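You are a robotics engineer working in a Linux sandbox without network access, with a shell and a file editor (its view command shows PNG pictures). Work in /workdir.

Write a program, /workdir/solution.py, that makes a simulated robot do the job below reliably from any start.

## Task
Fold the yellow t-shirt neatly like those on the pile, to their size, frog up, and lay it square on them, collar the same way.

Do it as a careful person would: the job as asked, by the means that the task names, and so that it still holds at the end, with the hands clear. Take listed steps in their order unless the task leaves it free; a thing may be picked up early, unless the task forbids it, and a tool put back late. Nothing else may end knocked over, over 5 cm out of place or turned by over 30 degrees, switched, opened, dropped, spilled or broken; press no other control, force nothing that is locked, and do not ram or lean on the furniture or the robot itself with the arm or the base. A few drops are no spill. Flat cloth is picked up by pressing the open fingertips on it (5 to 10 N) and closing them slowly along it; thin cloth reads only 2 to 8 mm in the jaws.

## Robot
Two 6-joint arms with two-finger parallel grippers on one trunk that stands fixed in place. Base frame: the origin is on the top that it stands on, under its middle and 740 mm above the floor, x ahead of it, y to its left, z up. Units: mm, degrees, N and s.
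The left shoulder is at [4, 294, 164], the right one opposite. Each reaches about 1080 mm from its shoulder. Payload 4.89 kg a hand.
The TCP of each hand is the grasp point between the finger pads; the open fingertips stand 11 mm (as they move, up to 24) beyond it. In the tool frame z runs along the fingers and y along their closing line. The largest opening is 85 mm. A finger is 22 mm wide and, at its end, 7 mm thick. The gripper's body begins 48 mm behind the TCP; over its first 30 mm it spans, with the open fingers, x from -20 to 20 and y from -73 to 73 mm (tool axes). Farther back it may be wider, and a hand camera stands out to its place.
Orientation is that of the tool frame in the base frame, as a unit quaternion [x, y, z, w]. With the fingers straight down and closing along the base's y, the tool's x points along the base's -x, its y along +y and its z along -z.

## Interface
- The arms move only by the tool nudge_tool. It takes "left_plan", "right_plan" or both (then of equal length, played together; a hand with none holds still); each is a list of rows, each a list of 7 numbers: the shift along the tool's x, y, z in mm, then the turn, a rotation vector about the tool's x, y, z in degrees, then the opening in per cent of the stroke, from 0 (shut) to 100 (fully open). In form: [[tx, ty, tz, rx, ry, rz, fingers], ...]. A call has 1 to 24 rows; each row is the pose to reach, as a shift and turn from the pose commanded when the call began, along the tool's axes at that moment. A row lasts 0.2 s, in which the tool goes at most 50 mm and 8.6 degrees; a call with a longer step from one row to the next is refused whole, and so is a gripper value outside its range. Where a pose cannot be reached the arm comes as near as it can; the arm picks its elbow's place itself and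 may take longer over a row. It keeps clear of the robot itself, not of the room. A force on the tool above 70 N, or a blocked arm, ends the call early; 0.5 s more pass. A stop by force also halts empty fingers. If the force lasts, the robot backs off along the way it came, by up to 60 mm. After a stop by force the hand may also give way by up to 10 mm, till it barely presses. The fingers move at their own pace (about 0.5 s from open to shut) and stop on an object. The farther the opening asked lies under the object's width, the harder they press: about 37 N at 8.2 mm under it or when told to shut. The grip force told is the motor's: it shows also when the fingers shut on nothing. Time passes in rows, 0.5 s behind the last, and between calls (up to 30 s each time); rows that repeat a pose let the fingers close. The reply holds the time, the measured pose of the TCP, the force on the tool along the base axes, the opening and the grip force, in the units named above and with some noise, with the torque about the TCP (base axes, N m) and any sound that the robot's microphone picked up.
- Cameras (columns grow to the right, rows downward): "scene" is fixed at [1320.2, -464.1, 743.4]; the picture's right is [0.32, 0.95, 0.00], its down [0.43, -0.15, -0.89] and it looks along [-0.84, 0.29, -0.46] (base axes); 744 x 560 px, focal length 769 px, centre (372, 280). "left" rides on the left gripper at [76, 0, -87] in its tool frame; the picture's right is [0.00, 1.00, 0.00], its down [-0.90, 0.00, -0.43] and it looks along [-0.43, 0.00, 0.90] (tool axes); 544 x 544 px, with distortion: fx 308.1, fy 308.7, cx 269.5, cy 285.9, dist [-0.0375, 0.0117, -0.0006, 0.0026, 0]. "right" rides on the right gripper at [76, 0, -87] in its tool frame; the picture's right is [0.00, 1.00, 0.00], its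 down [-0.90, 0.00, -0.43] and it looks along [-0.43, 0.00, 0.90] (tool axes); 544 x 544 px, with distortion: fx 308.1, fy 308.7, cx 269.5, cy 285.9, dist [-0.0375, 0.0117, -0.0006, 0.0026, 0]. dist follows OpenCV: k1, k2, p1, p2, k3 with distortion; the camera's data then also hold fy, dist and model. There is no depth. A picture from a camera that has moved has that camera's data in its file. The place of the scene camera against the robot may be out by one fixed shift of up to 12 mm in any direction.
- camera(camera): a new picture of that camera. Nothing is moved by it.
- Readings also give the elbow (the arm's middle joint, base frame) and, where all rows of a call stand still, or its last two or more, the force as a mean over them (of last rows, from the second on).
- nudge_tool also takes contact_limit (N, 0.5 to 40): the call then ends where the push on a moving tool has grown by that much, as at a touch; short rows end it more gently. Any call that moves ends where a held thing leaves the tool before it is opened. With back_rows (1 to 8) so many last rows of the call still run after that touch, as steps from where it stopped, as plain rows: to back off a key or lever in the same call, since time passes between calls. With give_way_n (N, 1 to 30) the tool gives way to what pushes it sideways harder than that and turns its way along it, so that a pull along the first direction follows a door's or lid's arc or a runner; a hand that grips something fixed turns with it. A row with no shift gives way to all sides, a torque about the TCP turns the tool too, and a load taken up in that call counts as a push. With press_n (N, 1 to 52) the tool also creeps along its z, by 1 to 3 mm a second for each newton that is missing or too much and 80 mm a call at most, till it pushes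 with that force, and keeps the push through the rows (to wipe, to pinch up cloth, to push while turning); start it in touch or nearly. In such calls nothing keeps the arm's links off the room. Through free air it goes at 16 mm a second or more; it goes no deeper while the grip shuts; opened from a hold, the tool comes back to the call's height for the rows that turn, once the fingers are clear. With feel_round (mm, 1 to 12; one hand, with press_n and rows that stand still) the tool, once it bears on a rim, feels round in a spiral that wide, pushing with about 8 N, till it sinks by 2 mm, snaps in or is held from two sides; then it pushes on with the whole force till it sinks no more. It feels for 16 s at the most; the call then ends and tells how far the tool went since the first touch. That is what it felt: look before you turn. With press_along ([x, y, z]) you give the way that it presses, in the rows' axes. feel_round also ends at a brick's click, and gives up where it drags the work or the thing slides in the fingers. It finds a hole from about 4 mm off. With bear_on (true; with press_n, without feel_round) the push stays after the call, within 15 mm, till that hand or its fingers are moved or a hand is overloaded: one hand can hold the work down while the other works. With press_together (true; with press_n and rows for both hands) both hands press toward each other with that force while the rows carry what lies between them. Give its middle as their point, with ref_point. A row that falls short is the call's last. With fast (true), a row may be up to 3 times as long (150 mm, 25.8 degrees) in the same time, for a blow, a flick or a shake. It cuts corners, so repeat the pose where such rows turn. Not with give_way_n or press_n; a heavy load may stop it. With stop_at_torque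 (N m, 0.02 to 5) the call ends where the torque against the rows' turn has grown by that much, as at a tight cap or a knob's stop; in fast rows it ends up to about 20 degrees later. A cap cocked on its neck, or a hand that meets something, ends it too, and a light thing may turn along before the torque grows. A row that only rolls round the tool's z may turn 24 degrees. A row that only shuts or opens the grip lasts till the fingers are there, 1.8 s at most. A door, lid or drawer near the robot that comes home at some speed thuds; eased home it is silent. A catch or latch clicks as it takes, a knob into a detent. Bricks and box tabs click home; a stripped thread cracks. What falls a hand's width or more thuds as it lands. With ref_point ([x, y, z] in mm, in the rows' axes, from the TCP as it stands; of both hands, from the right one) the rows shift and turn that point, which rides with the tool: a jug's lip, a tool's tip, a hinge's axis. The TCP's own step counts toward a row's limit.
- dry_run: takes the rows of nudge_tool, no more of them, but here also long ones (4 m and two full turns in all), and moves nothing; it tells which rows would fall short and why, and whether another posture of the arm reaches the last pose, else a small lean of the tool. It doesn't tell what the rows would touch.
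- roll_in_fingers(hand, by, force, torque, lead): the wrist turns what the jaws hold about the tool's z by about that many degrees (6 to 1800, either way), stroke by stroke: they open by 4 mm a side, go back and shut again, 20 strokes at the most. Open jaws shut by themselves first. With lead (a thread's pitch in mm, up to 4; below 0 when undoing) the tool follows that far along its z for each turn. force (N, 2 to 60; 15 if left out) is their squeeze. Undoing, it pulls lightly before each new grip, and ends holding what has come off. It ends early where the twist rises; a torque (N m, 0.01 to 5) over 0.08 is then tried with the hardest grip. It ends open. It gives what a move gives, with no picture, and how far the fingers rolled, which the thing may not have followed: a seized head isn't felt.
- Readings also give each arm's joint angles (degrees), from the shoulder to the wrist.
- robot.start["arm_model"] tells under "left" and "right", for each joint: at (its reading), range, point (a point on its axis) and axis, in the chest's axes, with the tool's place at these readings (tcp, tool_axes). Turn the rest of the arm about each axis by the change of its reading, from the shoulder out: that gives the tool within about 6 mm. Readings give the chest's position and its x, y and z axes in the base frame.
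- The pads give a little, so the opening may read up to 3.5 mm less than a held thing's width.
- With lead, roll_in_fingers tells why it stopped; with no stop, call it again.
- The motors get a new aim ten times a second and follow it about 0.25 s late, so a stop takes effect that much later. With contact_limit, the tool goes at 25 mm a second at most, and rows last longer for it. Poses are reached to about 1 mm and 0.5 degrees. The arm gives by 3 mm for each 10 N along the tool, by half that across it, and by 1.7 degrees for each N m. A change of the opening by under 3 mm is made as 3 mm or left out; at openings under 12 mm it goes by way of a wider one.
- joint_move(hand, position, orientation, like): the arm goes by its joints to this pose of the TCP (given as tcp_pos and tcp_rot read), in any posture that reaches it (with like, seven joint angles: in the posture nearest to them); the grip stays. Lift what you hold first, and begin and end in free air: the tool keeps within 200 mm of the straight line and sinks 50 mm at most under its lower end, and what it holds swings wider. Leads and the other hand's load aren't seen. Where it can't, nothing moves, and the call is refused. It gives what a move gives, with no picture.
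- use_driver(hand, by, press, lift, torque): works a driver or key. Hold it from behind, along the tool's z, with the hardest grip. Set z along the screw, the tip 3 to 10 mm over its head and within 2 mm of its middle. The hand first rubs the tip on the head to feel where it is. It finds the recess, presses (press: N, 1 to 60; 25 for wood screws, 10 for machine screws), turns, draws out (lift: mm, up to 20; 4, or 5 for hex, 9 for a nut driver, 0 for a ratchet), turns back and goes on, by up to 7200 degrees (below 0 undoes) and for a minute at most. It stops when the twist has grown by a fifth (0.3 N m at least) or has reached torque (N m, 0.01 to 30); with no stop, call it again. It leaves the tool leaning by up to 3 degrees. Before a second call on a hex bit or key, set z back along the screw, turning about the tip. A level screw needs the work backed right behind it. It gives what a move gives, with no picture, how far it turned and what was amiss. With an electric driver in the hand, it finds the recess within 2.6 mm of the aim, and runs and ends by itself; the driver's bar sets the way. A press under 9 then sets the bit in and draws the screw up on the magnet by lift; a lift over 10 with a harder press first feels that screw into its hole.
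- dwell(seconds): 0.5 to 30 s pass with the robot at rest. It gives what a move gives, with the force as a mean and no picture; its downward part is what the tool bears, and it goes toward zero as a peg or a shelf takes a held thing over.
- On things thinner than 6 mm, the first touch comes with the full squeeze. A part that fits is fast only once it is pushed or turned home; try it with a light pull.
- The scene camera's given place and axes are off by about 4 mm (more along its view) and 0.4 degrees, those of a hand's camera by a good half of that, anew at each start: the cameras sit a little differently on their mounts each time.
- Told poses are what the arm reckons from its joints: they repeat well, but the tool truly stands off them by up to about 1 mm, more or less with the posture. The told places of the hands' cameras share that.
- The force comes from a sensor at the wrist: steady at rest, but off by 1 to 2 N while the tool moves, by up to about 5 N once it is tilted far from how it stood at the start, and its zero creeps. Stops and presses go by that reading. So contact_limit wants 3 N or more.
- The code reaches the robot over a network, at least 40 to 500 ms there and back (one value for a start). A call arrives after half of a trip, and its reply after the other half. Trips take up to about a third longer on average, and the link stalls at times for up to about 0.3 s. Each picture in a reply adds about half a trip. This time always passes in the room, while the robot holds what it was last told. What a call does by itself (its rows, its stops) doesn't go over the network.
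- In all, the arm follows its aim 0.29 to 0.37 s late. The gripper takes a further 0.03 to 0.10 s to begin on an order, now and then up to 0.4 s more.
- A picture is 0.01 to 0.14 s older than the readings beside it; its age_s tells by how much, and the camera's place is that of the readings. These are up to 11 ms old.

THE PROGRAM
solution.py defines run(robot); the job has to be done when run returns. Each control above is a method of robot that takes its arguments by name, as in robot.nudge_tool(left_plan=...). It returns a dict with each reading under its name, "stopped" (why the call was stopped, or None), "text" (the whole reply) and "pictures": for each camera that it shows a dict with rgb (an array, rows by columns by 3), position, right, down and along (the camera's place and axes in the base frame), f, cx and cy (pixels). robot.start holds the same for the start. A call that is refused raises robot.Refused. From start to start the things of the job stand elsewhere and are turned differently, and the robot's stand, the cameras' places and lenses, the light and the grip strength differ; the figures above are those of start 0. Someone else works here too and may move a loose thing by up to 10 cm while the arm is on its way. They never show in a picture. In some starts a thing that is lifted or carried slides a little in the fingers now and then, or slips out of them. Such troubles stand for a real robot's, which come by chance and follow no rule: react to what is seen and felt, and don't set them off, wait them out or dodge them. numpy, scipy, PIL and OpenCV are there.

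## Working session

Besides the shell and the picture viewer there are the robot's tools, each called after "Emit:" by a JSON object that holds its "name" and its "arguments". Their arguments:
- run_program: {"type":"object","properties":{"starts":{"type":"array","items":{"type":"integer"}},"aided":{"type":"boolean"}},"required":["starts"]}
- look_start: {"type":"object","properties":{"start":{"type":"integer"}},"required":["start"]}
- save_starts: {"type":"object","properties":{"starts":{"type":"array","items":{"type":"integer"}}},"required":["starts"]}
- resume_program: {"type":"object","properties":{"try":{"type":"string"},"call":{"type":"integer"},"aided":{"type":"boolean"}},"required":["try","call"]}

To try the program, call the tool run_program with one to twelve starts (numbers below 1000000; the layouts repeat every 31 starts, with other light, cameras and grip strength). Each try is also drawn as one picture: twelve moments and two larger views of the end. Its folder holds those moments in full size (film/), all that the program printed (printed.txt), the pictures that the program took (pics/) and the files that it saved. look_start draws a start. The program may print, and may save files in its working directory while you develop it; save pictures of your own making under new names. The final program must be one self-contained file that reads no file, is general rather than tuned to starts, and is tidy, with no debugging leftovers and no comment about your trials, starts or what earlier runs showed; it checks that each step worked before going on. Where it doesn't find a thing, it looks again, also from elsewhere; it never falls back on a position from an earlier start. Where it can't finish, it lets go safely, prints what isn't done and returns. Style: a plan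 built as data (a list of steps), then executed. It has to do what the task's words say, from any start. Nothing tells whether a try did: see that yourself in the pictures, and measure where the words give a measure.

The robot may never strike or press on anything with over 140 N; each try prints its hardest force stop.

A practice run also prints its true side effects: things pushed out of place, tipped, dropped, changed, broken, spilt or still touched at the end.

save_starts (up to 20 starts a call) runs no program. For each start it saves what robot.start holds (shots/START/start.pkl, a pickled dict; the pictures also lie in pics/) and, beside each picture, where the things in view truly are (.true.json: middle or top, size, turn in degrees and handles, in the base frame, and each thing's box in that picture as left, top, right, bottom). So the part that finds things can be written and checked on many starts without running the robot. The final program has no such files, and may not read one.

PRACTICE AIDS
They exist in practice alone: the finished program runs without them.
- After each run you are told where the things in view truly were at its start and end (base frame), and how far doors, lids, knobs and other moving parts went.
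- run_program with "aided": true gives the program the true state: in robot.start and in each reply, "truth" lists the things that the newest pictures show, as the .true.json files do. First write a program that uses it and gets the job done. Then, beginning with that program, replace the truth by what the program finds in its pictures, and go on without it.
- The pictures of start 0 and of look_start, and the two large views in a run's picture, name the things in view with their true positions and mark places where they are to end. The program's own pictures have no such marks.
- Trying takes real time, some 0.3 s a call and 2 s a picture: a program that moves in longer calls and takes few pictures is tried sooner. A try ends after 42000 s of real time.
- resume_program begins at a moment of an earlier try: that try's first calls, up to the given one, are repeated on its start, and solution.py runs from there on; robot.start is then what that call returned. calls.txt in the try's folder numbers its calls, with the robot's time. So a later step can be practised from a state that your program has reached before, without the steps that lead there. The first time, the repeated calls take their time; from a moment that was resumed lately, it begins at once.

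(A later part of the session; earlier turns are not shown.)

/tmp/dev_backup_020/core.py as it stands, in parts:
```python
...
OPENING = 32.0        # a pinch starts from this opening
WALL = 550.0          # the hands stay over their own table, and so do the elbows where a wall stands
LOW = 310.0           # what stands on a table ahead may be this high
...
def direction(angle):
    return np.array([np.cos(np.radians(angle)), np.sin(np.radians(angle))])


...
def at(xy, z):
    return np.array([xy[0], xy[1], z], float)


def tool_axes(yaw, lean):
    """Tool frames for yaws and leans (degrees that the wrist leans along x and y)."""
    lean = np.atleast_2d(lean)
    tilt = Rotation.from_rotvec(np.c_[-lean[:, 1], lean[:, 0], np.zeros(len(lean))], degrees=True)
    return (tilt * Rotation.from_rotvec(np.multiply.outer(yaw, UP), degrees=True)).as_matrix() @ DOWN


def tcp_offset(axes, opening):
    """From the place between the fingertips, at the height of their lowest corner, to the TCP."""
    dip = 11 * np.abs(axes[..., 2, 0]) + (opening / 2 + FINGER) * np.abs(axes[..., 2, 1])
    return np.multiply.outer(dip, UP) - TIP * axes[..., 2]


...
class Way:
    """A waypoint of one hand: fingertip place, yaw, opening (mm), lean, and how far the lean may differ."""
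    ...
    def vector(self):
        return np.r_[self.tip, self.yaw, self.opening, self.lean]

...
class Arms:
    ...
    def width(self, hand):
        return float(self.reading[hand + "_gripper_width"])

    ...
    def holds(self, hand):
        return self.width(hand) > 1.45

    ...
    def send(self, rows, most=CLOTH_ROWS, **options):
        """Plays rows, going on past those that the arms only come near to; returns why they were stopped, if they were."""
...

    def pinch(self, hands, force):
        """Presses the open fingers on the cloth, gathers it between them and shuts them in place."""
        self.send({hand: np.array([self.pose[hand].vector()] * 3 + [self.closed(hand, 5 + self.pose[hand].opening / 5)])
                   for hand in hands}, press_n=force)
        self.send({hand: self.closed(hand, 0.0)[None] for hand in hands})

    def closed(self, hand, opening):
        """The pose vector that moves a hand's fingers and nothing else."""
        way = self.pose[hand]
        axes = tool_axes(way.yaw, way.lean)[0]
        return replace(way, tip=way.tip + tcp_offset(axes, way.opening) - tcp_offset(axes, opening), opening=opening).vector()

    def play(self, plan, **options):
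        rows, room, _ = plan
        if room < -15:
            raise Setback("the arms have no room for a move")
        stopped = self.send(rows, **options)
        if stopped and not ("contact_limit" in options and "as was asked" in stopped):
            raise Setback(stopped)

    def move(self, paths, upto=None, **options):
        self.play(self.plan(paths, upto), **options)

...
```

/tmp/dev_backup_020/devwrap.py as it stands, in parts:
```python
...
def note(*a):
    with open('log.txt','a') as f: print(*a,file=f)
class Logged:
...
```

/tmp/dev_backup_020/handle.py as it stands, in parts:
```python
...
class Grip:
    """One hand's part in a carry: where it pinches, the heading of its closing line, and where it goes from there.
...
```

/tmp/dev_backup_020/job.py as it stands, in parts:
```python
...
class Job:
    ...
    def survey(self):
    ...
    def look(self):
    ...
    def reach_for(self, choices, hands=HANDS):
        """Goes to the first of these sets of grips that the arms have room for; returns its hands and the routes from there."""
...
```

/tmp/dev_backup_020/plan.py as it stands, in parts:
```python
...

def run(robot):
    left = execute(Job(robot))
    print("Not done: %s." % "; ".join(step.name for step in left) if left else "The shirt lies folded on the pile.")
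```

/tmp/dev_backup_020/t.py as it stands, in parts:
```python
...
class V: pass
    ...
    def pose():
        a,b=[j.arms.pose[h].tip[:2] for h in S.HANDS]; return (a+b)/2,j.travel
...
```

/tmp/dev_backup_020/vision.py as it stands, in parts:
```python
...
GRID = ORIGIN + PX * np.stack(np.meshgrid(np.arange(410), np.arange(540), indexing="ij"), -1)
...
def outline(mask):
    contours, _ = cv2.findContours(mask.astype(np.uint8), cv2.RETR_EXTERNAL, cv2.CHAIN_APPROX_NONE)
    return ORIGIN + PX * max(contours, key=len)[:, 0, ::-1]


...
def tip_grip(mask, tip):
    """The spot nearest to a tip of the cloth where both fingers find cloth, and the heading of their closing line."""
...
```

View /workdir/view/a.png

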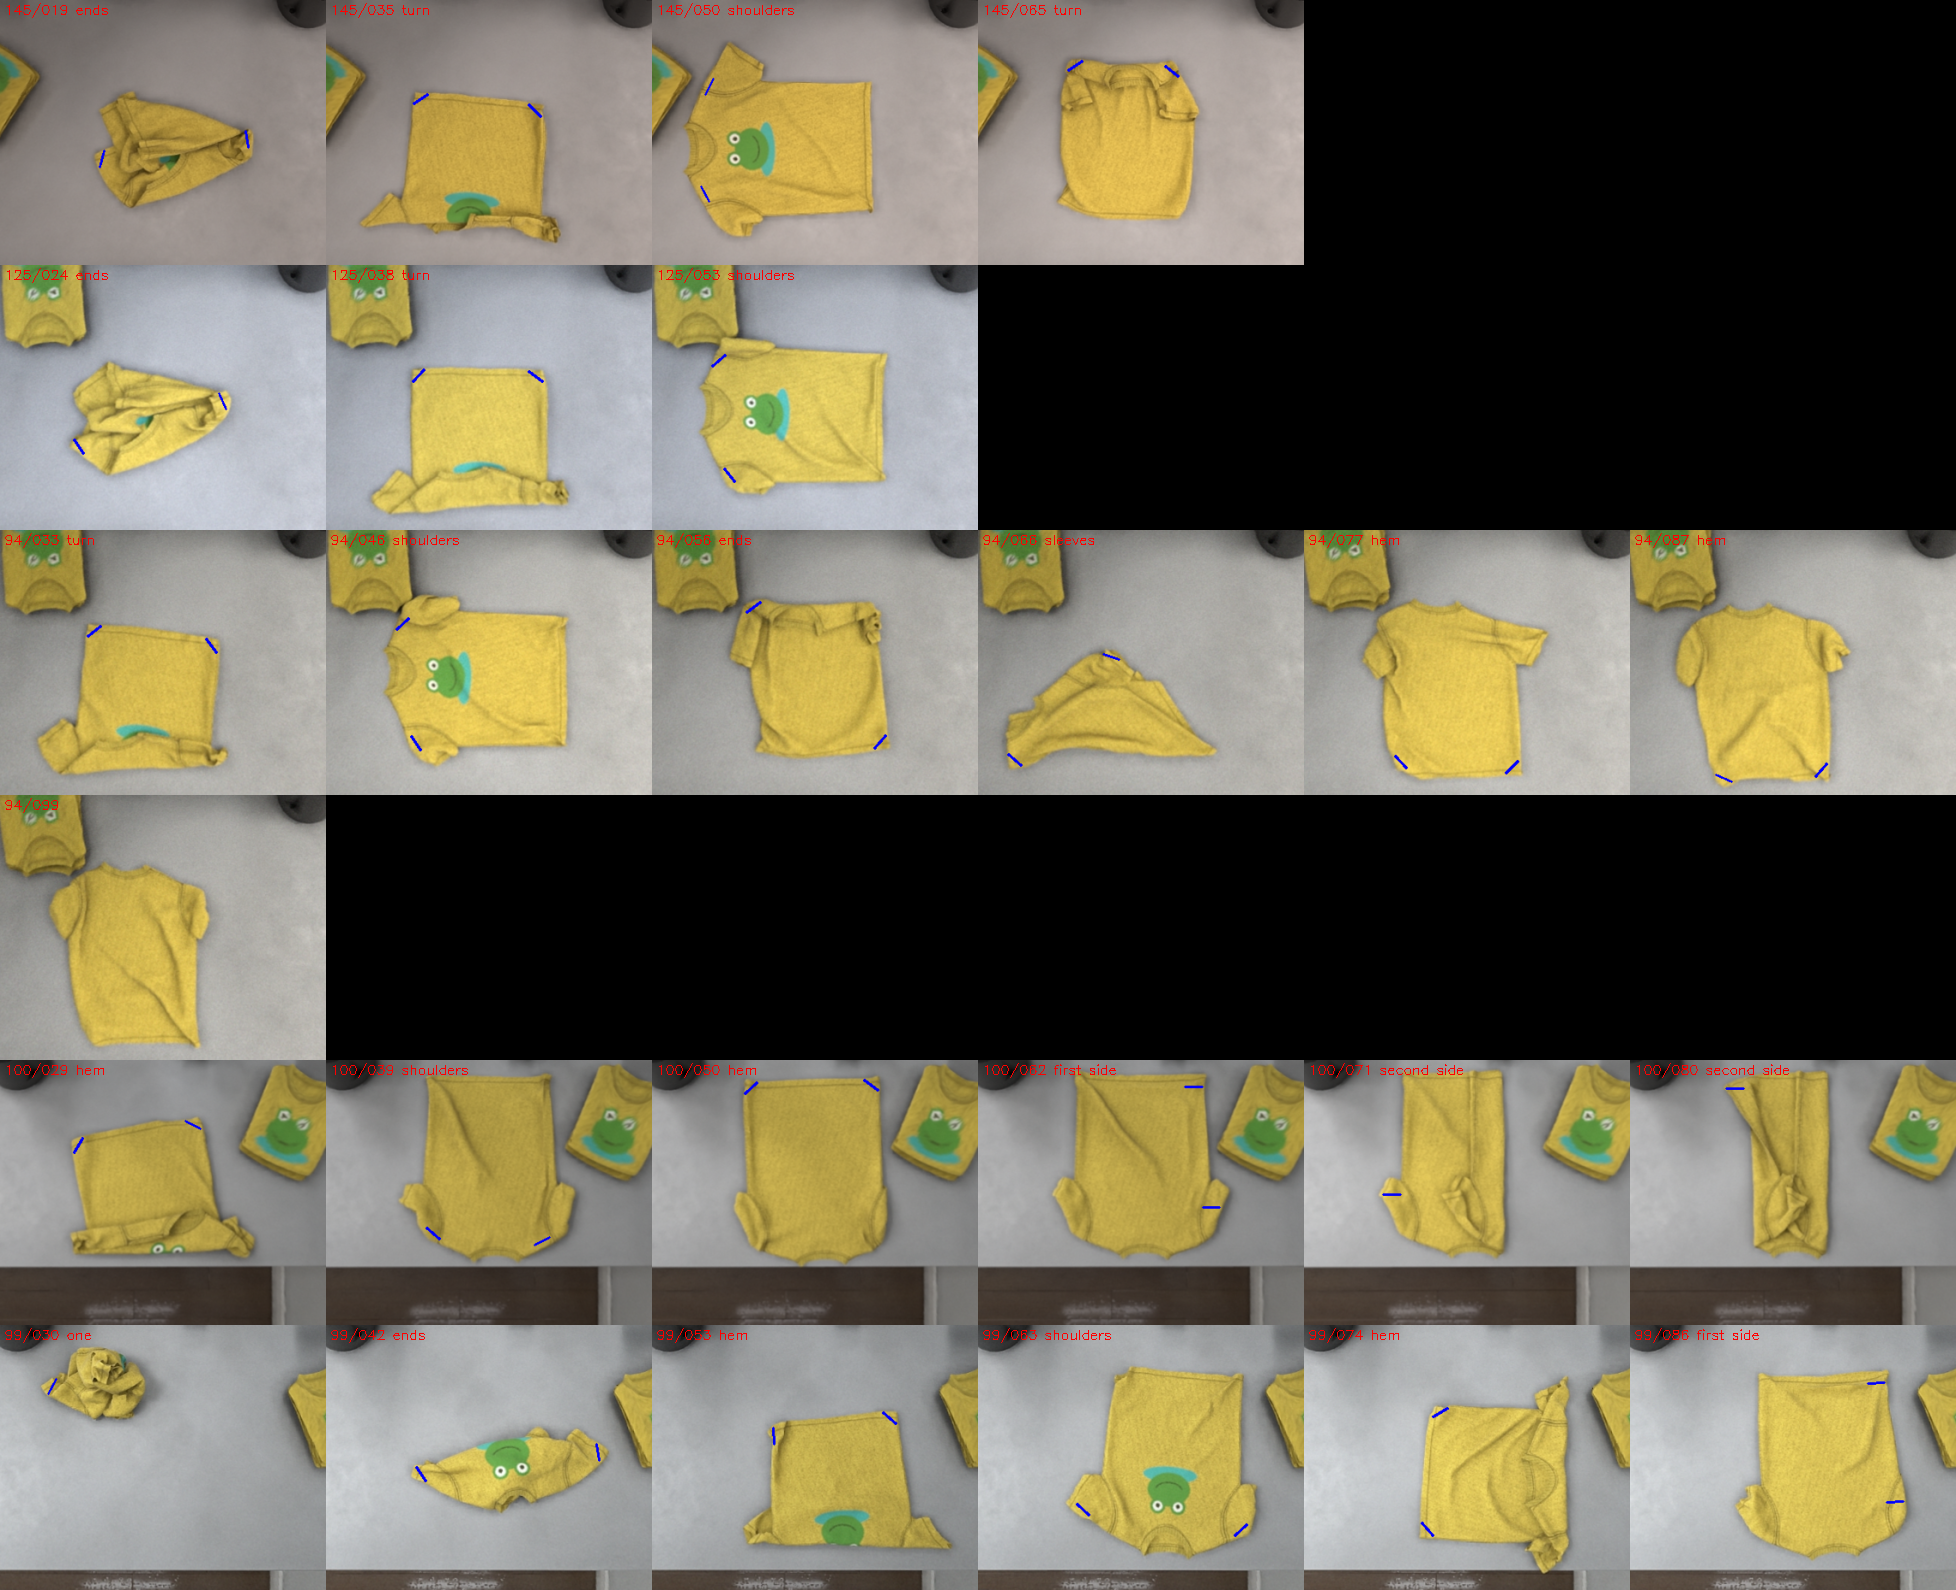

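```bash
cd /workdir && python3 - <<'E'
import re
s=open('dev/core.py').read()
a=s.index('    def pinch(self'); b=s.index('    def play(self')
s=s[:a]+'''    def pinch(self, hands, force):
        """Presses the open fingers on the cloth, gathers it between them and shuts them."""
        self.send({hand: np.array([self.pose[hand].vector()] * 3 + [self.closed(hand, 5 + self.pose[hand].opening / 5, RUB)])
                   for hand in hands}, press_n=force)
        self.send({hand: np.array([self.closed(hand, 0.0, -RUB)] * 2) for hand in hands})

    def closed(self, hand, opening, rub):
        """The pose vector that closes a hand's fingers at the height it has, rubbing them a little sideways."""
        way = self.pose[hand]
        axes = tool_axes(way.yaw, way.lean)[0]
        shift = tcp_offset(axes, way.opening) - tcp_offset(axes, opening) + at(rub * direction(way.yaw), 0)
        return replace(way, tip=way.tip + shift, opening=opening).vector()

'''+s[b:]
s=s.replace('WALL = 550.0 ','RUB = 2.0             # fingers that move a little as they shut do not stick to the table\nWALL = 550.0 ')
s=s.replace('return self.width(hand) > 1.45','return self.width(hand) > 0.9')
open('dev/core.py','w').write(s)
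open('dev/e7.py','w').write('''
def run(robot):
    global RUB
    job=Job(Logged(robot)); job.survey(); job.look()
    rim=outline(job.shirt); tip=rim[np.linalg.norm(rim - GRID[job.shirt].mean(0), axis=1).argmax()]
    g=Grip(*tip_grip(job.shirt,tip),top=10)
    for RUB,grip in ((0.,Grip(np.array([480.,-330*job.side]),90.,top=4)),(2.,Grip(np.array([480.,-330*job.side]),90.,top=4)),(0.,Grip(np.array([480.,-330*job.side]),90.,top=4)),(2.,Grip(np.array([480.,-330*job.side]),90.,top=4)),(2.,g)):
        note('RUB',RUB)
        hands,r=job.reach_for([[replace(grip,route=[Way(at(grip.spot,60),0.,0.)])]],[job.near])
        job.arms.pinch(hands,7.); job.arms.move(r)
''')
E
./mk.sh core.py vision.py handle.py job.py plan.py devwrap.py e7.py
```

```text
(no output)
```

Emit:
{"name": "run_program", "arguments": {"starts": [124,130,133,140], "aided": true}}

```text
start 124: the program ran to its end; ended at 48 s after 26 calls; force stops 0; side effects: party tee is still touched; picture: runs/021_start124/film.png
truly, at the start (base frame, mm): yellow t-shirt middle [414.0, -74.0, 26.0], its own corners (two of the hem, then the upper outer ends) [[395.0, -73.0, 1.0], [445.0, -117.0, 1.0], [477.0, -145.0, 5.0], [329.0, -24.0, 1.0]], the middle of its top edge [450.0, -183.0, 1.0], 24% lying open; empty portion cup middle [534.0, -584.0, 15.0], turned 90.0 degrees; empty portion cup middle [590.0, -610.0, 15.0], turned 90.0 degrees; empty portion cup middle [450.0, -616.0, 15.0], turned 90.0 degrees; folded yellow t-shirt middle [299.0, 287.0, 31.0], turned 125.0 degrees; empty baking case middle [580.0, -720.0, 15.0], turned 90.0 degrees; empty baking case middle [488.0, -706.0, 15.0], turned 90.0 degrees; folded yellow t-shirt middle [297.0, 298.0, 10.0], turned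 122.0 degrees; sprinkle dish middle [320.0, -620.0, 23.0], turned 90.0 degrees
truly, at the end (base frame, mm): yellow t-shirt middle [412.0, -72.0, 30.0], its own corners (two of the hem, then the upper outer ends) [[395.0, -73.0, 1.0], [445.0, -117.0, 1.0], [476.0, -145.0, 6.0], [325.0, -36.0, 47.0]], the middle of its top edge [441.0, -180.0, 1.0], 24% lying open; folded yellow t-shirt middle [299.0, 287.0, 31.0], turned 125.0 degrees; folded yellow t-shirt middle [297.0, 298.0, 10.0], turned 122.0 degrees

start 130: the program ran to its end; ended at 47 s after 26 calls; force stops 0; side effects: party tee is still touched; picture: runs/021_start130/film.png
truly, at the start (base frame, mm): yellow t-shirt middle [366.0, -32.0, 26.0], its own corners (two of the hem, then the upper outer ends) [[348.0, -29.0, 1.0], [391.0, -80.0, 1.0], [418.0, -112.0, 5.0], [289.0, 29.0, 1.0]], the middle of its top edge [386.0, -146.0, 1.0], 24% lying open; empty portion cup middle [534.0, -584.0, 15.0], turned 90.0 degrees; empty portion cup middle [590.0, -610.0, 15.0], turned 90.0 degrees; empty portion cup middle [450.0, -616.0, 15.0], turned 90.0 degrees; empty baking case middle [488.0, -706.0, 15.0], turned 90.0 degrees; sprinkle dish middle [320.0, -620.0, 23.0], turned 90.0 degrees; empty baking case middle [580.0, -720.0, 15.0], turned 90.0 degrees
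truly, at the end (base frame, mm): yellow t-shirt middle [367.0, -33.0, 27.0], its own corners (two of the hem, then the upper outer ends) [[348.0, -29.0, 1.0], [392.0, -79.0, 1.0], [419.0, -112.0, 5.0], [289.0, 29.0, 1.0]], the middle of its top edge [399.0, -150.0, 33.0], 24% lying open; folded yellow t-shirt middle [280.0, 315.0, 31.0], turned 112.0 degrees; folded yellow t-shirt middle [277.0, 323.0, 10.0], turned 110.0 degrees

start 133: the program ran to its end; ended at 40 s after 26 calls; force stops 0; side effects: party tee is still touched; picture: runs/021_start133/film.png
truly, at the start (base frame, mm): yellow t-shirt middle [369.0, -109.0, 26.0], its own corners (two of the hem, then the upper outer ends) [[350.0, -109.0, 1.0], [401.0, -152.0, 1.0], [433.0, -179.0, 5.0], [282.0, -61.0, 1.0]], the middle of its top edge [407.0, -218.0, 1.0], 24% lying open; empty portion cup middle [534.0, -584.0, 15.0], turned 90.0 degrees; folded yellow t-shirt middle [462.0, 188.0, 31.0], turned 90.0 degrees; empty portion cup middle [590.0, -610.0, 15.0], turned 90.0 degrees; empty portion cup middle [450.0, -616.0, 15.0], turned 90.0 degrees; folded yellow t-shirt middle [463.0, 197.0, 10.0], turned 87.0 degrees; sprinkle dish middle [320.0, -620.0, 23.0], turned 90.0 degrees; empty baking case middle [488.0, -706.0, 15.0], turned 90.0 degrees; empty baking case middle [580.0, -720.0, 15.0], turned 90.0 degrees
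truly, at the end (base frame, mm): yellow t-shirt middle [367.0, -107.0, 30.0], its own corners (two of the hem, then the upper outer ends) [[350.0, -108.0, 1.0], [401.0, -152.0, 1.0], [433.0, -179.0, 6.0], [280.0, -66.0, 37.0]], the middle of its top edge [399.0, -217.0, 1.0], 24% lying open; folded yellow t-shirt middle [462.0, 188.0, 31.0], turned 90.0 degrees; folded yellow t-shirt middle [463.0, 197.0, 10.0], turned 87.0 degrees

start 140: the program ran to its end; ended at 43 s after 26 calls; force stops 0; side effects: party tee is still touched; picture: runs/021_start140/film.png
truly, at the start (base frame, mm): yellow t-shirt middle [223.0, 47.0, 26.0], its own corners (two of the hem, then the upper outer ends) [[239.0, 37.0, 1.0], [216.0, 100.0, 1.0], [201.0, 139.0, 5.0], [275.0, -37.0, 1.0]], the middle of its top edge [244.0, 160.0, 1.0], 24% lying open; lid middle [590.0, 645.0, 66.0], turned -90.0 degrees; take-home box middle [590.0, 645.0, 34.0], turned -90.0 degrees; sprinkle dish middle [280.0, 620.0, 23.0], turned -90.0 degrees
truly, at the end (base frame, mm): yellow t-shirt middle [223.0, 44.0, 30.0], its own corners (two of the hem, then the upper outer ends) [[239.0, 37.0, 1.0], [216.0, 100.0, 1.0], [202.0, 139.0, 6.0], [272.0, -44.0, 59.0]], the middle of its top edge [251.0, 151.0, 1.0], 23% lying open; folded yellow t-shirt middle [216.0, -214.0, 31.0], turned -113.0 degrees; folded yellow t-shirt middle [210.0, -216.0, 10.0], turned -115.0 degrees
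```

```bash
cd /workdir; for r in runs/021_*; do echo $r; grep -A4 -E "press_n" $r/log.txt | grep -v "^--" | sed -E 's/.*(w [0-9.]+ gf.*)/      \1/' | cut -c1-70 | paste - - - - - | cut -c1-200; done
```

```text
runs/021_start124
#8 t=12.1 (+2.0) real=5 rows=4 {'press_n': 7.0} 	      w 11.3 gf 0.2	#9 t=18.2 (+6.1) real=18 rows=2  	      w 0.3 gf 0.9	#10 t=19.6 (+1.4) real=5 rows=2  
#12 t=23.7 (+2.5) real=6 rows=4 {'press_n': 7.0} 	      w 11.3 gf 0.3	#13 t=25.1 (+1.4) real=5 rows=2  	      w 0.0 gf 25.9	#14 t=26.5 (+1.4) real=4 rows=2  
#16 t=30.1 (+2.0) real=5 rows=4 {'press_n': 7.0} 	      w 11.3 gf 1.4	#17 t=31.8 (+1.7) real=5 rows=2  	      w 0.0 gf 28.4	#18 t=33.2 (+1.4) real=4 rows=2  
#20 t=37.3 (+2.4) real=7 rows=4 {'press_n': 7.0} 	      w 10.7 gf 0.1	#21 t=38.7 (+1.4) real=5 rows=2  	      w 0.0 gf 28.6	#22 t=40.1 (+1.4) real=5 rows=2  
#24 t=45.0 (+1.8) real=109 rows=4 {'press_n': 7.0} 	      w 9.6 gf 1.5	#25 t=46.3 (+1.3) real=88 rows=2  	      w 3.5 gf 34.6	#26 t=47.7 (+1.4) real=56 rows=2  
runs/021_start130
#8 t=10.8 (+1.9) real=5 rows=4 {'press_n': 7.0} 	      w 12.1 gf 0.9	#9 t=12.5 (+1.7) real=6 rows=2  	      w 0.0 gf 21.6	#10 t=13.8 (+1.3) real=4 rows=2  
#12 t=17.6 (+2.3) real=6 rows=4 {'press_n': 7.0} 	      w 10.9 gf 0.1	#13 t=19.5 (+1.9) real=6 rows=2  	      w 0.0 gf 21.5	#14 t=20.8 (+1.3) real=4 rows=2  
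#16 t=24.2 (+1.9) real=5 rows=4 {'press_n': 7.0} 	      w 11.3 gf 0.4	#17 t=30.2 (+6.0) real=16 rows=2  	      w 1.2 gf 0.1	#18 t=32.2 (+2.0) real=6 rows=2  
#20 t=36.1 (+2.4) real=7 rows=4 {'press_n': 7.0} 	      w 10.9 gf 0.0	#21 t=37.3 (+1.2) real=5 rows=2  	      w 0.0 gf 19.8	#22 t=38.6 (+1.3) real=3 rows=2  
#24 t=44.5 (+2.3) real=138 rows=4 {'press_n': 7.0} 	      w 9.8 gf 0.1	#25 t=45.8 (+1.3) real=61 rows=2  	      w 2.3 gf 7.8	#26 t=47.0 (+1.2) real=51 rows=2  
runs/021_start133
#8 t=10.6 (+1.8) real=5 rows=4 {'press_n': 7.0} 	      w 11.2 gf 0.1	#9 t=12.0 (+1.4) real=5 rows=2  	      w 0.0 gf 33.0	#10 t=13.2 (+1.2) real=4 rows=2  
#12 t=16.3 (+1.6) real=5 rows=4 {'press_n': 7.0} 	      w 10.8 gf 0.1	#13 t=18.1 (+1.8) real=6 rows=2  	      w 0.0 gf 29.7	#14 t=19.3 (+1.2) real=4 rows=2  
#16 t=22.6 (+1.8) real=4 rows=4 {'press_n': 7.0} 	      w 10.8 gf 0.0	#17 t=24.0 (+1.4) real=4 rows=2  	      w 2.0 gf 0.3	#18 t=25.8 (+1.8) real=5 rows=2  
#20 t=29.5 (+2.2) real=6 rows=4 {'press_n': 7.0} 	      w 10.8 gf 0.1	#21 t=30.7 (+1.2) real=4 rows=2  	      w 0.0 gf 33.1	#22 t=31.9 (+1.2) real=3 rows=2  
#24 t=37.0 (+2.2) real=109 rows=4 {'press_n': 7.0} 	      w 11.6 gf 0.2	#25 t=38.9 (+1.9) real=78 rows=2  	      w 3.6 gf 40.7	#26 t=40.1 (+1.2) real=86 rows=2  
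runs/021_start140
#8 t=10.1 (+1.8) real=5 rows=4 {'press_n': 7.0} 	      w 10.8 gf 0.0	#9 t=16.0 (+5.9) real=17 rows=2  	      w 0.0 gf 0.1	#10 t=17.2 (+1.2) real=4 rows=2  
#12 t=20.1 (+1.5) real=4 rows=4 {'press_n': 7.0} 	      w 10.8 gf 0.1	#13 t=21.2 (+1.1) real=3 rows=2  	      w 0.0 gf 36.2	#14 t=22.4 (+1.2) real=4 rows=2  
#16 t=25.5 (+1.7) real=5 rows=4 {'press_n': 7.0} 	      w 10.8 gf 0.0	#17 t=26.9 (+1.4) real=4 rows=2  	      w 1.8 gf 0.1	#18 t=28.6 (+1.7) real=6 rows=2  
#20 t=32.2 (+2.2) real=6 rows=4 {'press_n': 7.0} 	      w 10.8 gf 0.0	#21 t=33.3 (+1.1) real=4 rows=2  	      w 1.8 gf 0.1	#22 t=35.1 (+1.8) real=6 rows=2  
#24 t=40.3 (+2.2) real=142 rows=4 {'press_n': 7.0} 	      w 9.1 gf 3.0	#25 t=41.4 (+1.1) real=68 rows=2  	      w 5.2 gf 29.8	#26 t=42.6 (+1.2) real=82 rows=2  
```

```bash
cd /workdir && wc -l dev/*.py && cat mk.sh && cat dev/core.py
```

```text
    21 dev/body.py
   370 dev/core.py
    12 dev/crop.py
    26 dev/devwrap.py
    25 dev/dry.py
    35 dev/dry2.py
    34 dev/dry3.py
    24 dev/dry4.py
    20 dev/dry5.py
    15 dev/e1.py
    32 dev/e2.py
    42 dev/e3.py
    28 dev/e4.py
    49 dev/e5.py
    14 dev/e6.py
    10 dev/e7.py
    21 dev/ends.py
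    36 dev/fake.py
    26 dev/grips.py
   118 dev/handle.py
   468 dev/job.py
   275 dev/job8.py
     1 dev/keys.py
    19 dev/kin.py
    17 dev/laid.py
     9 dev/ld.py
    65 dev/lib0.py
    27 dev/main.py
    25 dev/masks.py
    15 dev/neck.py
    25 dev/neck2.py
    18 dev/nudge.py
    19 dev/onpile.py
    27 dev/packets.py
    68 dev/plan.py
    33 dev/r1.py
    29 dev/r2.py
     7 dev/r3.py
    33 dev/rx.py
    44 dev/seq.py
    21 dev/show.py
    16 dev/smoke.py
    20 dev/steps.py
    68 dev/t.py
    15 dev/vis0.py
   279 dev/vision.py
    12 dev/why.py
     9 dev/zoom.py
  2622 total
#!/bin/bash
cd /workdir/dev; cat "$@" > ../solution.py
import itertools
import re
from dataclasses import dataclass, replace
from functools import partial
from typing import Callable

import cv2
import numpy as np
from scipy import ndimage, optimize
from scipy.spatial.transform import Rotation

HANDS = ("left", "right")
SIDE = {"left": 1.0, "right": -1.0}
DOWN = np.diag([-1.0, 1.0, -1.0])
UP = np.array([0.0, 0.0, 1.0])
TIP = 24.0            # shut fingertips beyond the TCP
STROKE = 85.0
FINGER = 7.0          # a fingertip's thickness
OPENING = 32.0        # a pinch starts from this opening
RUB = 2.0             # fingers that move a little as they shut do not stick to the table
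WALL = 550.0          # the hands stay over their own table, and so do the elbows where a wall stands
LOW = 310.0           # what stands on a table ahead may be this high
MOST_LEAN = 64.0
ROW_MM, ROW_DEG = 48.0, 8.0
CLOTH_ROWS, FREE_ROWS = 12, 21       # rows in one call, with the hands on the cloth and clear of it


class Setback(Exception):
    """A move did not go as planned."""


# ---------------------------------------------------------------- geometry

def unit(v):
    v = np.asarray(v, float)
    return v / max(np.linalg.norm(v), 1e-9)


def heading(v):
    return float(np.degrees(np.arctan2(v[1], v[0])))


def direction(angle):
    return np.array([np.cos(np.radians(angle)), np.sin(np.radians(angle))])


def across(v):
    return np.array([-v[1], v[0]])


def wrap(angle, period=360.0):
    return (angle + period / 2) % period - period / 2


def at(xy, z):
    return np.array([xy[0], xy[1], z], float)


def tool_axes(yaw, lean):
    """Tool frames for yaws and leans (degrees that the wrist leans along x and y)."""
    lean = np.atleast_2d(lean)
    tilt = Rotation.from_rotvec(np.c_[-lean[:, 1], lean[:, 0], np.zeros(len(lean))], degrees=True)
    return (tilt * Rotation.from_rotvec(np.multiply.outer(yaw, UP), degrees=True)).as_matrix() @ DOWN


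def tcp_offset(axes, opening):
    """From the place between the fingertips, at the height of their lowest corner, to the TCP."""
    dip = 11 * np.abs(axes[..., 2, 0]) + (opening / 2 + FINGER) * np.abs(axes[..., 2, 1])
    return np.multiply.outer(dip, UP) - TIP * axes[..., 2]


def yaw_and_lean(axes):
    back = -axes[:, 2]
    lean = unit(back[:2]) * np.degrees(np.arccos(np.clip(back[2], -1, 1)))
    level = DOWN @ tool_axes(0.0, lean)[0].T @ axes
    return heading(-level[:2, 0]), lean


# ---------------------------------------------------------------- arm model

TOOL_BALLS = np.array([[0, 0, -185, 48], [0, 0, -130, 52], [0, 0, -75, 40], [0, 42, -50, 24],
                       [0, -42, -50, 24], [82, 0, -110, 30], [-38, 0, -85, 24], [0, 0, -260, 50]], float)
RADII = np.r_[92, 88, 58, 62, 72, 76, 66, 50, 52, 60, 56, 48, TOOL_BALLS[:, 3], 16, 16]
ELBOW, WRIST = 6, 9
MAST = np.array([[25, 0, 65, 47]] + [[-0.24 * z + 12, 0, z, 22] for z in range(130, 900, 50)], float)


@dataclass
class Space:
    """How far each elbow may go to its side, and how far ahead the arms may go low down."""
    side: dict
    front: float = 2000.0


def gaps(a, radii_a, b, radii_b):
    """Least gap between two sets of balls, for each pose of the first."""
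    apart = np.linalg.norm(a[:, :, None] - b, axis=-1)
    return (apart - radii_a[:, None] - radii_b).min(axis=(1, 2))


def arm_balls(hand, tip, yaw, lean, opening, space):
    """Balls that cover the arm in these tool poses, and its room (mm) to each of its limits."""
    s = SIDE[hand]
    base = np.array([60.0, 420.0 * s, 164.0])
    axes = tool_axes(yaw, lean)
    z = axes[:, :, 2]
    tcp = tip - TIP * z
    hub = tcp - 242 * z - base
    radius = np.hypot(hub[:, 0], hub[:, 1])
    turn = np.arctan2(hub[:, 1], hub[:, 0]) + s * np.arcsin(134 / np.maximum(radius, 135))
    out = np.c_[np.cos(turn), np.sin(turn), np.zeros(len(turn))]
    inward = -s * np.cross(UP, out)
    link = -s * np.cross(z, inward)
    link /= np.linalg.norm(link, axis=1, keepdims=True)
    wrist = hub - 100 * link
    far, high = (wrist * out).sum(1), wrist[:, 2]
    span = np.hypot(far, high)
    bend = np.arccos(np.clip((span ** 2 - 425 ** 2 - 392 ** 2) / (2 * 425 * 392), -1, 1))
    rise = np.arctan2(far, high) - np.arctan2(392 * np.sin(bend), 425 + 392 * np.cos(bend))
    roll = np.degrees(np.arctan2((np.cross(link, -axes[:, :, 0]) * z).sum(1), -(link * axes[:, :, 0]).sum(1)))
    upright_roll = np.degrees(turn) - yaw
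    roll = upright_roll + wrap(roll - upright_roll)
    upper = 425 * (np.sin(rise)[:, None] * out + np.cos(rise)[:, None] * UP)
    elbow = upper + 7 * inward
    knuckle = wrist - 127 * inward
    links = [0 * upper - 100 * UP] + [138 * inward + upper * t for t in np.linspace(0, 1, 5)]
    links += [elbow + (knuckle - elbow) * t for t in np.linspace(0, 1, 4)] + [wrist, hub]
    tool = np.r_[TOOL_BALLS[:, :3], [[0, sign * (opening / 2 + FINGER), 0] for sign in (1, -1)]]
    balls = np.concatenate([np.stack(links, 1) + base, tcp[:, None] + tool @ axes.transpose(0, 2, 1)], 1)
    wide = np.abs(balls[:, :, 1])
    to_wall = space.side[hand] - np.maximum(wide[:, ELBOW] + 18 + np.abs(out[:, :2]) @ [34, 62], wide[:, WRIST] + 72)
    room = np.stack([
        805 - span, span - 168, radius - 178, 3 * (168 - np.abs(roll)),
        np.maximum(space.front - balls[:, :, 0] - RADII, balls[:, :, 2] - RADII - LOW).min(1),
        np.minimum(to_wall, 2 * to_wall),
        (WALL - wide[:, WRIST + 1:] - RADII[WRIST + 1:]).min(1),
        (balls[:, WRIST:-2, 2] - RADII[WRIST:-2]).min(1) + 10,
        gaps(balls[:, 1:], RADII[1:], MAST[:, :3], MAST[:, 3]) - 5,
        gaps(balls[:, WRIST + 1:], RADII[WRIST + 1:], balls[:, None, :4], RADII[:4]) - 8], 1)
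    return balls, room


def crowding(room, comfort=12.0):
    return (np.maximum(comfort - room, 0) ** 2).sum(-1)


# ---------------------------------------------------------------- motion

@dataclass
class Way:
    """A waypoint of one hand: fingertip place, yaw, opening (mm), lean, and how far the lean may differ."""
    tip: np.ndarray
    yaw: float
    opening: float
    lean: tuple = (0.0, 0.0)
    slack: float = MOST_LEAN
    level: bool = False       # keep both fingertips at one height
    speed: float = ROW_MM

    def vector(self):
        return np.r_[self.tip, self.yaw, self.opening, self.lean]

    def leans(self):
        if self.level:
            return self.lean + np.arange(-(self.slack // 5), self.slack // 5 + 1)[:, None] * 5 * direction(self.yaw)
        steps = np.arange(-(self.slack // 9), self.slack // 9 + 1) * 9
        grid = np.stack(np.meshgrid(steps, steps), -1).reshape(-1, 2)
        grid = self.lean + grid[np.hypot(*grid.T) <= self.slack]
        return grid[np.hypot(*grid.T) <= MOST_LEAN]


def refine(paths, fineness=1):
    """Cuts the hands' paths into short parts; returns the nodes and where the given waypoints lie among them."""
    nodes = {hand: [path[0]] for hand, path in paths.items()}
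    marks = [0]
    for k in range(1, len(paths["left"])):
        steps = [np.abs(path[k].vector() - path[k - 1].vector()) for path in paths.values()]
        parts = fineness * (1 + int(max(max(np.linalg.norm(step[:3]) / 90, step[3] / 28) for step in steps)))
        for hand, path in paths.items():
            a, b = path[k - 1], path[k]
            for t in np.arange(1, parts) / parts:
                v = a.vector() + t * (b.vector() - a.vector())
                free = MOST_LEAN if v[2] > 110 and max(a.slack, b.slack) > 0 else max(a.slack, b.slack)
                nodes[hand].append(Way(v[:3], v[3], v[4], v[5:], free, speed=b.speed))
            nodes[hand].append(b)
        marks.append(marks[-1] + parts)
    return nodes, marks


def gap_between(balls, others):
    return gaps(balls[:, 1:], RADII[1:], others[..., 1:, :], RADII[1:]) - 8


def room_along(poses, space):
    """For each of a run of poses of both hands, the arms' room to each of their limits."""
    (left, left_room), (right, right_room) = (
        arm_balls(hand, poses[hand][:, :3], poses[hand][:, 3], poses[hand][:, 5:], poses[hand][-1, 4], space) for hand in HANDS)
    return np.c_[left_room, right_room, gap_between(left, right[:, None])]


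def choose_leans(nodes, space, largest_step=180.0):
    """Leans the tools along their paths so that both arms keep clear; returns the poses and how awkward they are."""
    options = {}
    for hand, ways in nodes.items():
        options[hand] = []
        for way in ways:
            leans = way.leans()
            balls, room = arm_balls(hand, way.tip, way.yaw, leans, way.opening, space)
            options[hand].append((leans, balls, crowding(room) + 0.05 * ((leans - way.lean) ** 2).sum(1)))
    chosen, costs = {}, {}
    for hand, other in (HANDS, HANDS[::-1]) * 2:
        total, links = np.zeros(1), []
        for k, (leans, balls, cost) in enumerate(options[hand]):
            if other in chosen:
                cost = cost + crowding(gap_between(balls, options[other][k][1][chosen[other][k]])[:, None])
            change = np.linalg.norm(options[hand][max(k - 1, 0)][0][:, None] - leans, axis=-1)
            step = total[:, None] + 0.1 * change ** 2 + 100 * np.maximum(change - largest_step, 0) ** 2
            links.append(step.argmin(0))
            total = step.min(0) + cost
        picks, costs[hand] = [int(total.argmin())], total.min()
        for link in links[:0:-1]:
            picks.append(int(link[picks[-1]]))
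        chosen[hand] = picks[::-1]
    poses = {hand: np.array([replace(way, lean=option[0][i]).vector()
                             for way, option, i in zip(nodes[hand], options[hand], chosen[hand])]) for hand in HANDS}
    return poses, sum(costs.values())


class Arms:
    """Moves both hands through waypoints given in the base frame."""

    def __init__(self, robot):
        self.robot = robot
        self.reading = robot.start
        self.space = Space(dict.fromkeys(HANDS, WALL))
        self.pose = {}
        for hand in HANDS:
            self.pose[hand] = Way(np.zeros(3), 0.0, 0.0 if self.reading[hand + "_finger_force"] > 5 else self.width(hand))
            self.follow(hand, True)

    def width(self, hand):
        return float(self.reading[hand + "_gripper_width"])

    def force(self, hand):
        return np.array(self.reading[hand + "_force"])

    def holds(self, hand):
        return self.width(hand) > 0.9

    def follow(self, hand, turned):
        """Brings the commanded pose, which the rows count from, in line with the reading."""
        way = self.pose[hand]
        axes = Rotation.from_quat(self.reading[hand + "_tcp_rot"]).as_matrix()
        yaw, lean = yaw_and_lean(axes)
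        if turned or max(abs(wrap(yaw - way.yaw)), *np.abs(lean - way.lean)) > 2:
            way = replace(way, yaw=way.yaw + wrap(yaw - way.yaw), lean=lean)
        axes = tool_axes(way.yaw, way.lean)[0]
        push = -self.force(hand) @ axes[:, 2]
        tcp = np.array(self.reading[hand + "_tcp_pos"]) + axes[:, 2] * (0.3 * push if push > 3 else 0)
        self.pose[hand] = replace(way, tip=tcp - tcp_offset(axes, way.opening))

    def here(self, hand):
        return replace(self.pose[hand], slack=0.0, level=False, speed=ROW_MM)

    def plan(self, paths, upto=None, fineness=1):
        """Rows (pose vectors) for each hand up to a waypoint, the arms' least room, and how awkward the paths are."""
        count = len(next(iter(paths.values())))
        full = {hand: [self.here(hand)] + list(paths.get(hand, [self.here(hand)] * count)) for hand in HANDS}
        nodes, marks = refine(full, fineness)
        poses, cost = choose_leans(nodes, self.space, 180.0 if fineness == 1 else 14.0)
        effort = np.zeros(marks[-1])
        for hand in paths:
            change = np.diff(poses[hand], axis=0)
            twist = (across(poses[hand][1:, 5:].T) * change[:, 5:].T).sum(0) / 110
            turn = np.hypot(np.abs(change[:, 3]) + np.abs(twist), np.hypot(*change[:, 5:].T))
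            shift = np.linalg.norm(change[:, :3], axis=1) + 0.8 * np.hypot(*change[:, 5:].T)
            effort = np.maximum.reduce([effort, turn / (ROW_DEG - 0.5), np.abs(change[:, 4]) / 40,
                                        shift / [way.speed for way in nodes[hand][1:]]])
        clock = np.r_[0, np.cumsum(effort + 1e-3)]
        times = np.concatenate([[0]] + [np.linspace(clock[a], clock[b], int(clock[b] - clock[a]) + 2)[1:]
                                        for a, b in zip(marks, marks[1:][:upto])])
        rows = {hand: np.stack([np.interp(times, clock, column) for column in poses[hand].T], 1) for hand in HANDS}
        room = room_along(rows, self.space)
        # a tight start does not count as long as it gets no tighter
        room = np.where(room > room[0] - 3, np.maximum(room, 5), room).min()
        plan = {hand: rows[hand][1:] for hand in paths}, room, cost / fineness + 10 * len(times) + 10 * min(room, 0) ** 2
        if room < -6 and fineness == 1:
            return max(plan, self.plan(paths, upto, 3), key=lambda option: option[1])
        return plan

    def relative(self, hand, poses):
        """Pose vectors as rows that count from the hand's commanded pose."""
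        way = self.pose[hand]
        start = tool_axes(way.yaw, way.lean)[0]
        axes = tool_axes(poses[:, 3], poses[:, 5:])
        shifts = (poses[:, :3] + tcp_offset(axes, poses[:, 4]) - way.tip - tcp_offset(start, way.opening)) @ start
        turns = Rotation.from_matrix(start.T @ axes).as_rotvec(degrees=True)
        return np.c_[shifts, turns, np.clip(poses[:, 4] / STROKE * 100, 0, 100)].round(3)

    def call(self, rows, **options):
        """Plays rows in one call; returns why it was stopped, if it was, and how many of the rows were played."""
        plans = {hand: self.relative(hand, poses) for hand, poses in rows.items()}
        leads = int(max(max(np.linalg.norm(plan[0, :3]) / 49.5, np.linalg.norm(plan[0, 3:6]) / 8.5) for plan in plans.values()))
        shares = np.c_[np.outer(np.arange(1, leads + 1) / (leads + 1), np.ones(6)), np.ones(leads)]
        played = len(next(iter(rows.values())))
        try:
            self.reading = self.robot.nudge_tool(
                **{hand + "_plan": np.r_[shares * plan[0], plan].tolist() for hand, plan in plans.items()}, **options)
            stopped = self.reading["stopped"]
        except self.robot.Refused as refusal:
            self.reading = self.robot.dwell(seconds=0.5)
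            stopped = str(refusal)
        short = re.search(r"out of reach.*?row (\d+)", self.reading["text"])
        if short:
            played = int(np.clip(int(short[1]) - leads, 1, played))
        for hand, poses in rows.items():
            v = poses[played - 1]
            shut = stopped and self.width(hand) < 15
            self.pose[hand] = Way(v[:3], v[3], 0.0 if shut else v[4], v[5:])
            self.follow(hand, bool(stopped or short))
            if not stopped and not options and np.linalg.norm(self.pose[hand].tip - v[:3]) > 40:
                stopped = "the %s hand fell short" % hand
        return stopped, played

    def send(self, rows, most=CLOTH_ROWS, **options):
        """Plays rows, going on past those that the arms only come near to; returns why they were stopped, if they were."""
        left, stopped = np.arange(len(next(iter(rows.values())))), None
        while len(left) and not stopped:
            part = np.array_split(left, -(-len(left) // most))[0]
            stopped, played = self.call({hand: poses[part] for hand, poses in rows.items()}, **options)
            left = left[played:]
        return stopped

    def pinch(self, hands, force):
        """Presses the open fingers on the cloth, gathers it between them and shuts them."""
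        self.send({hand: np.array([self.pose[hand].vector()] * 3 + [self.closed(hand, 5 + self.pose[hand].opening / 5, RUB)])
                   for hand in hands}, press_n=force)
        self.send({hand: np.array([self.closed(hand, 0.0, -RUB)] * 2) for hand in hands})

    def closed(self, hand, opening, rub):
        """The pose vector that closes a hand's fingers at the height it has, rubbing them a little sideways."""
        way = self.pose[hand]
        axes = tool_axes(way.yaw, way.lean)[0]
        shift = tcp_offset(axes, way.opening) - tcp_offset(axes, opening) + at(rub * direction(way.yaw), 0)
        return replace(way, tip=way.tip + shift, opening=opening).vector()

    def play(self, plan, **options):
        rows, room, _ = plan
        if room < -15:
            raise Setback("the arms have no room for a move")
        stopped = self.send(rows, **options)
        if stopped and not ("contact_limit" in options and "as was asked" in stopped):
            raise Setback(stopped)

    def move(self, paths, upto=None, **options):
        self.play(self.plan(paths, upto), **options)

    def travel(self, paths):
        """Takes the empty hands to their paths and along them, one after the other where that gives more room."""
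        plans = [self.plan(paths)]
        if plans[0][1] < 5:
            for first, second in (HANDS, HANDS[::-1]):
                waiting = replace(self.here(second), slack=45.0 if self.pose[second].tip[2] > 60 else 0.0)
                plans.append(self.plan({first: paths[first][:1] + paths[first], second: [waiting] + paths[second]}))
            home = {hand: [Way(np.array([430.0, 290 * SIDE[hand], 300.0]), 0.0, self.pose[hand].opening)] for hand in HANDS}
            plans.append(self.plan({hand: home[hand] + paths[hand] for hand in HANDS}))
        self.play(min(plans, key=lambda plan: plan[2]), most=FREE_ROWS)

    def picture(self, camera):
        return self.robot.camera(camera=camera)["pictures"][camera]
```

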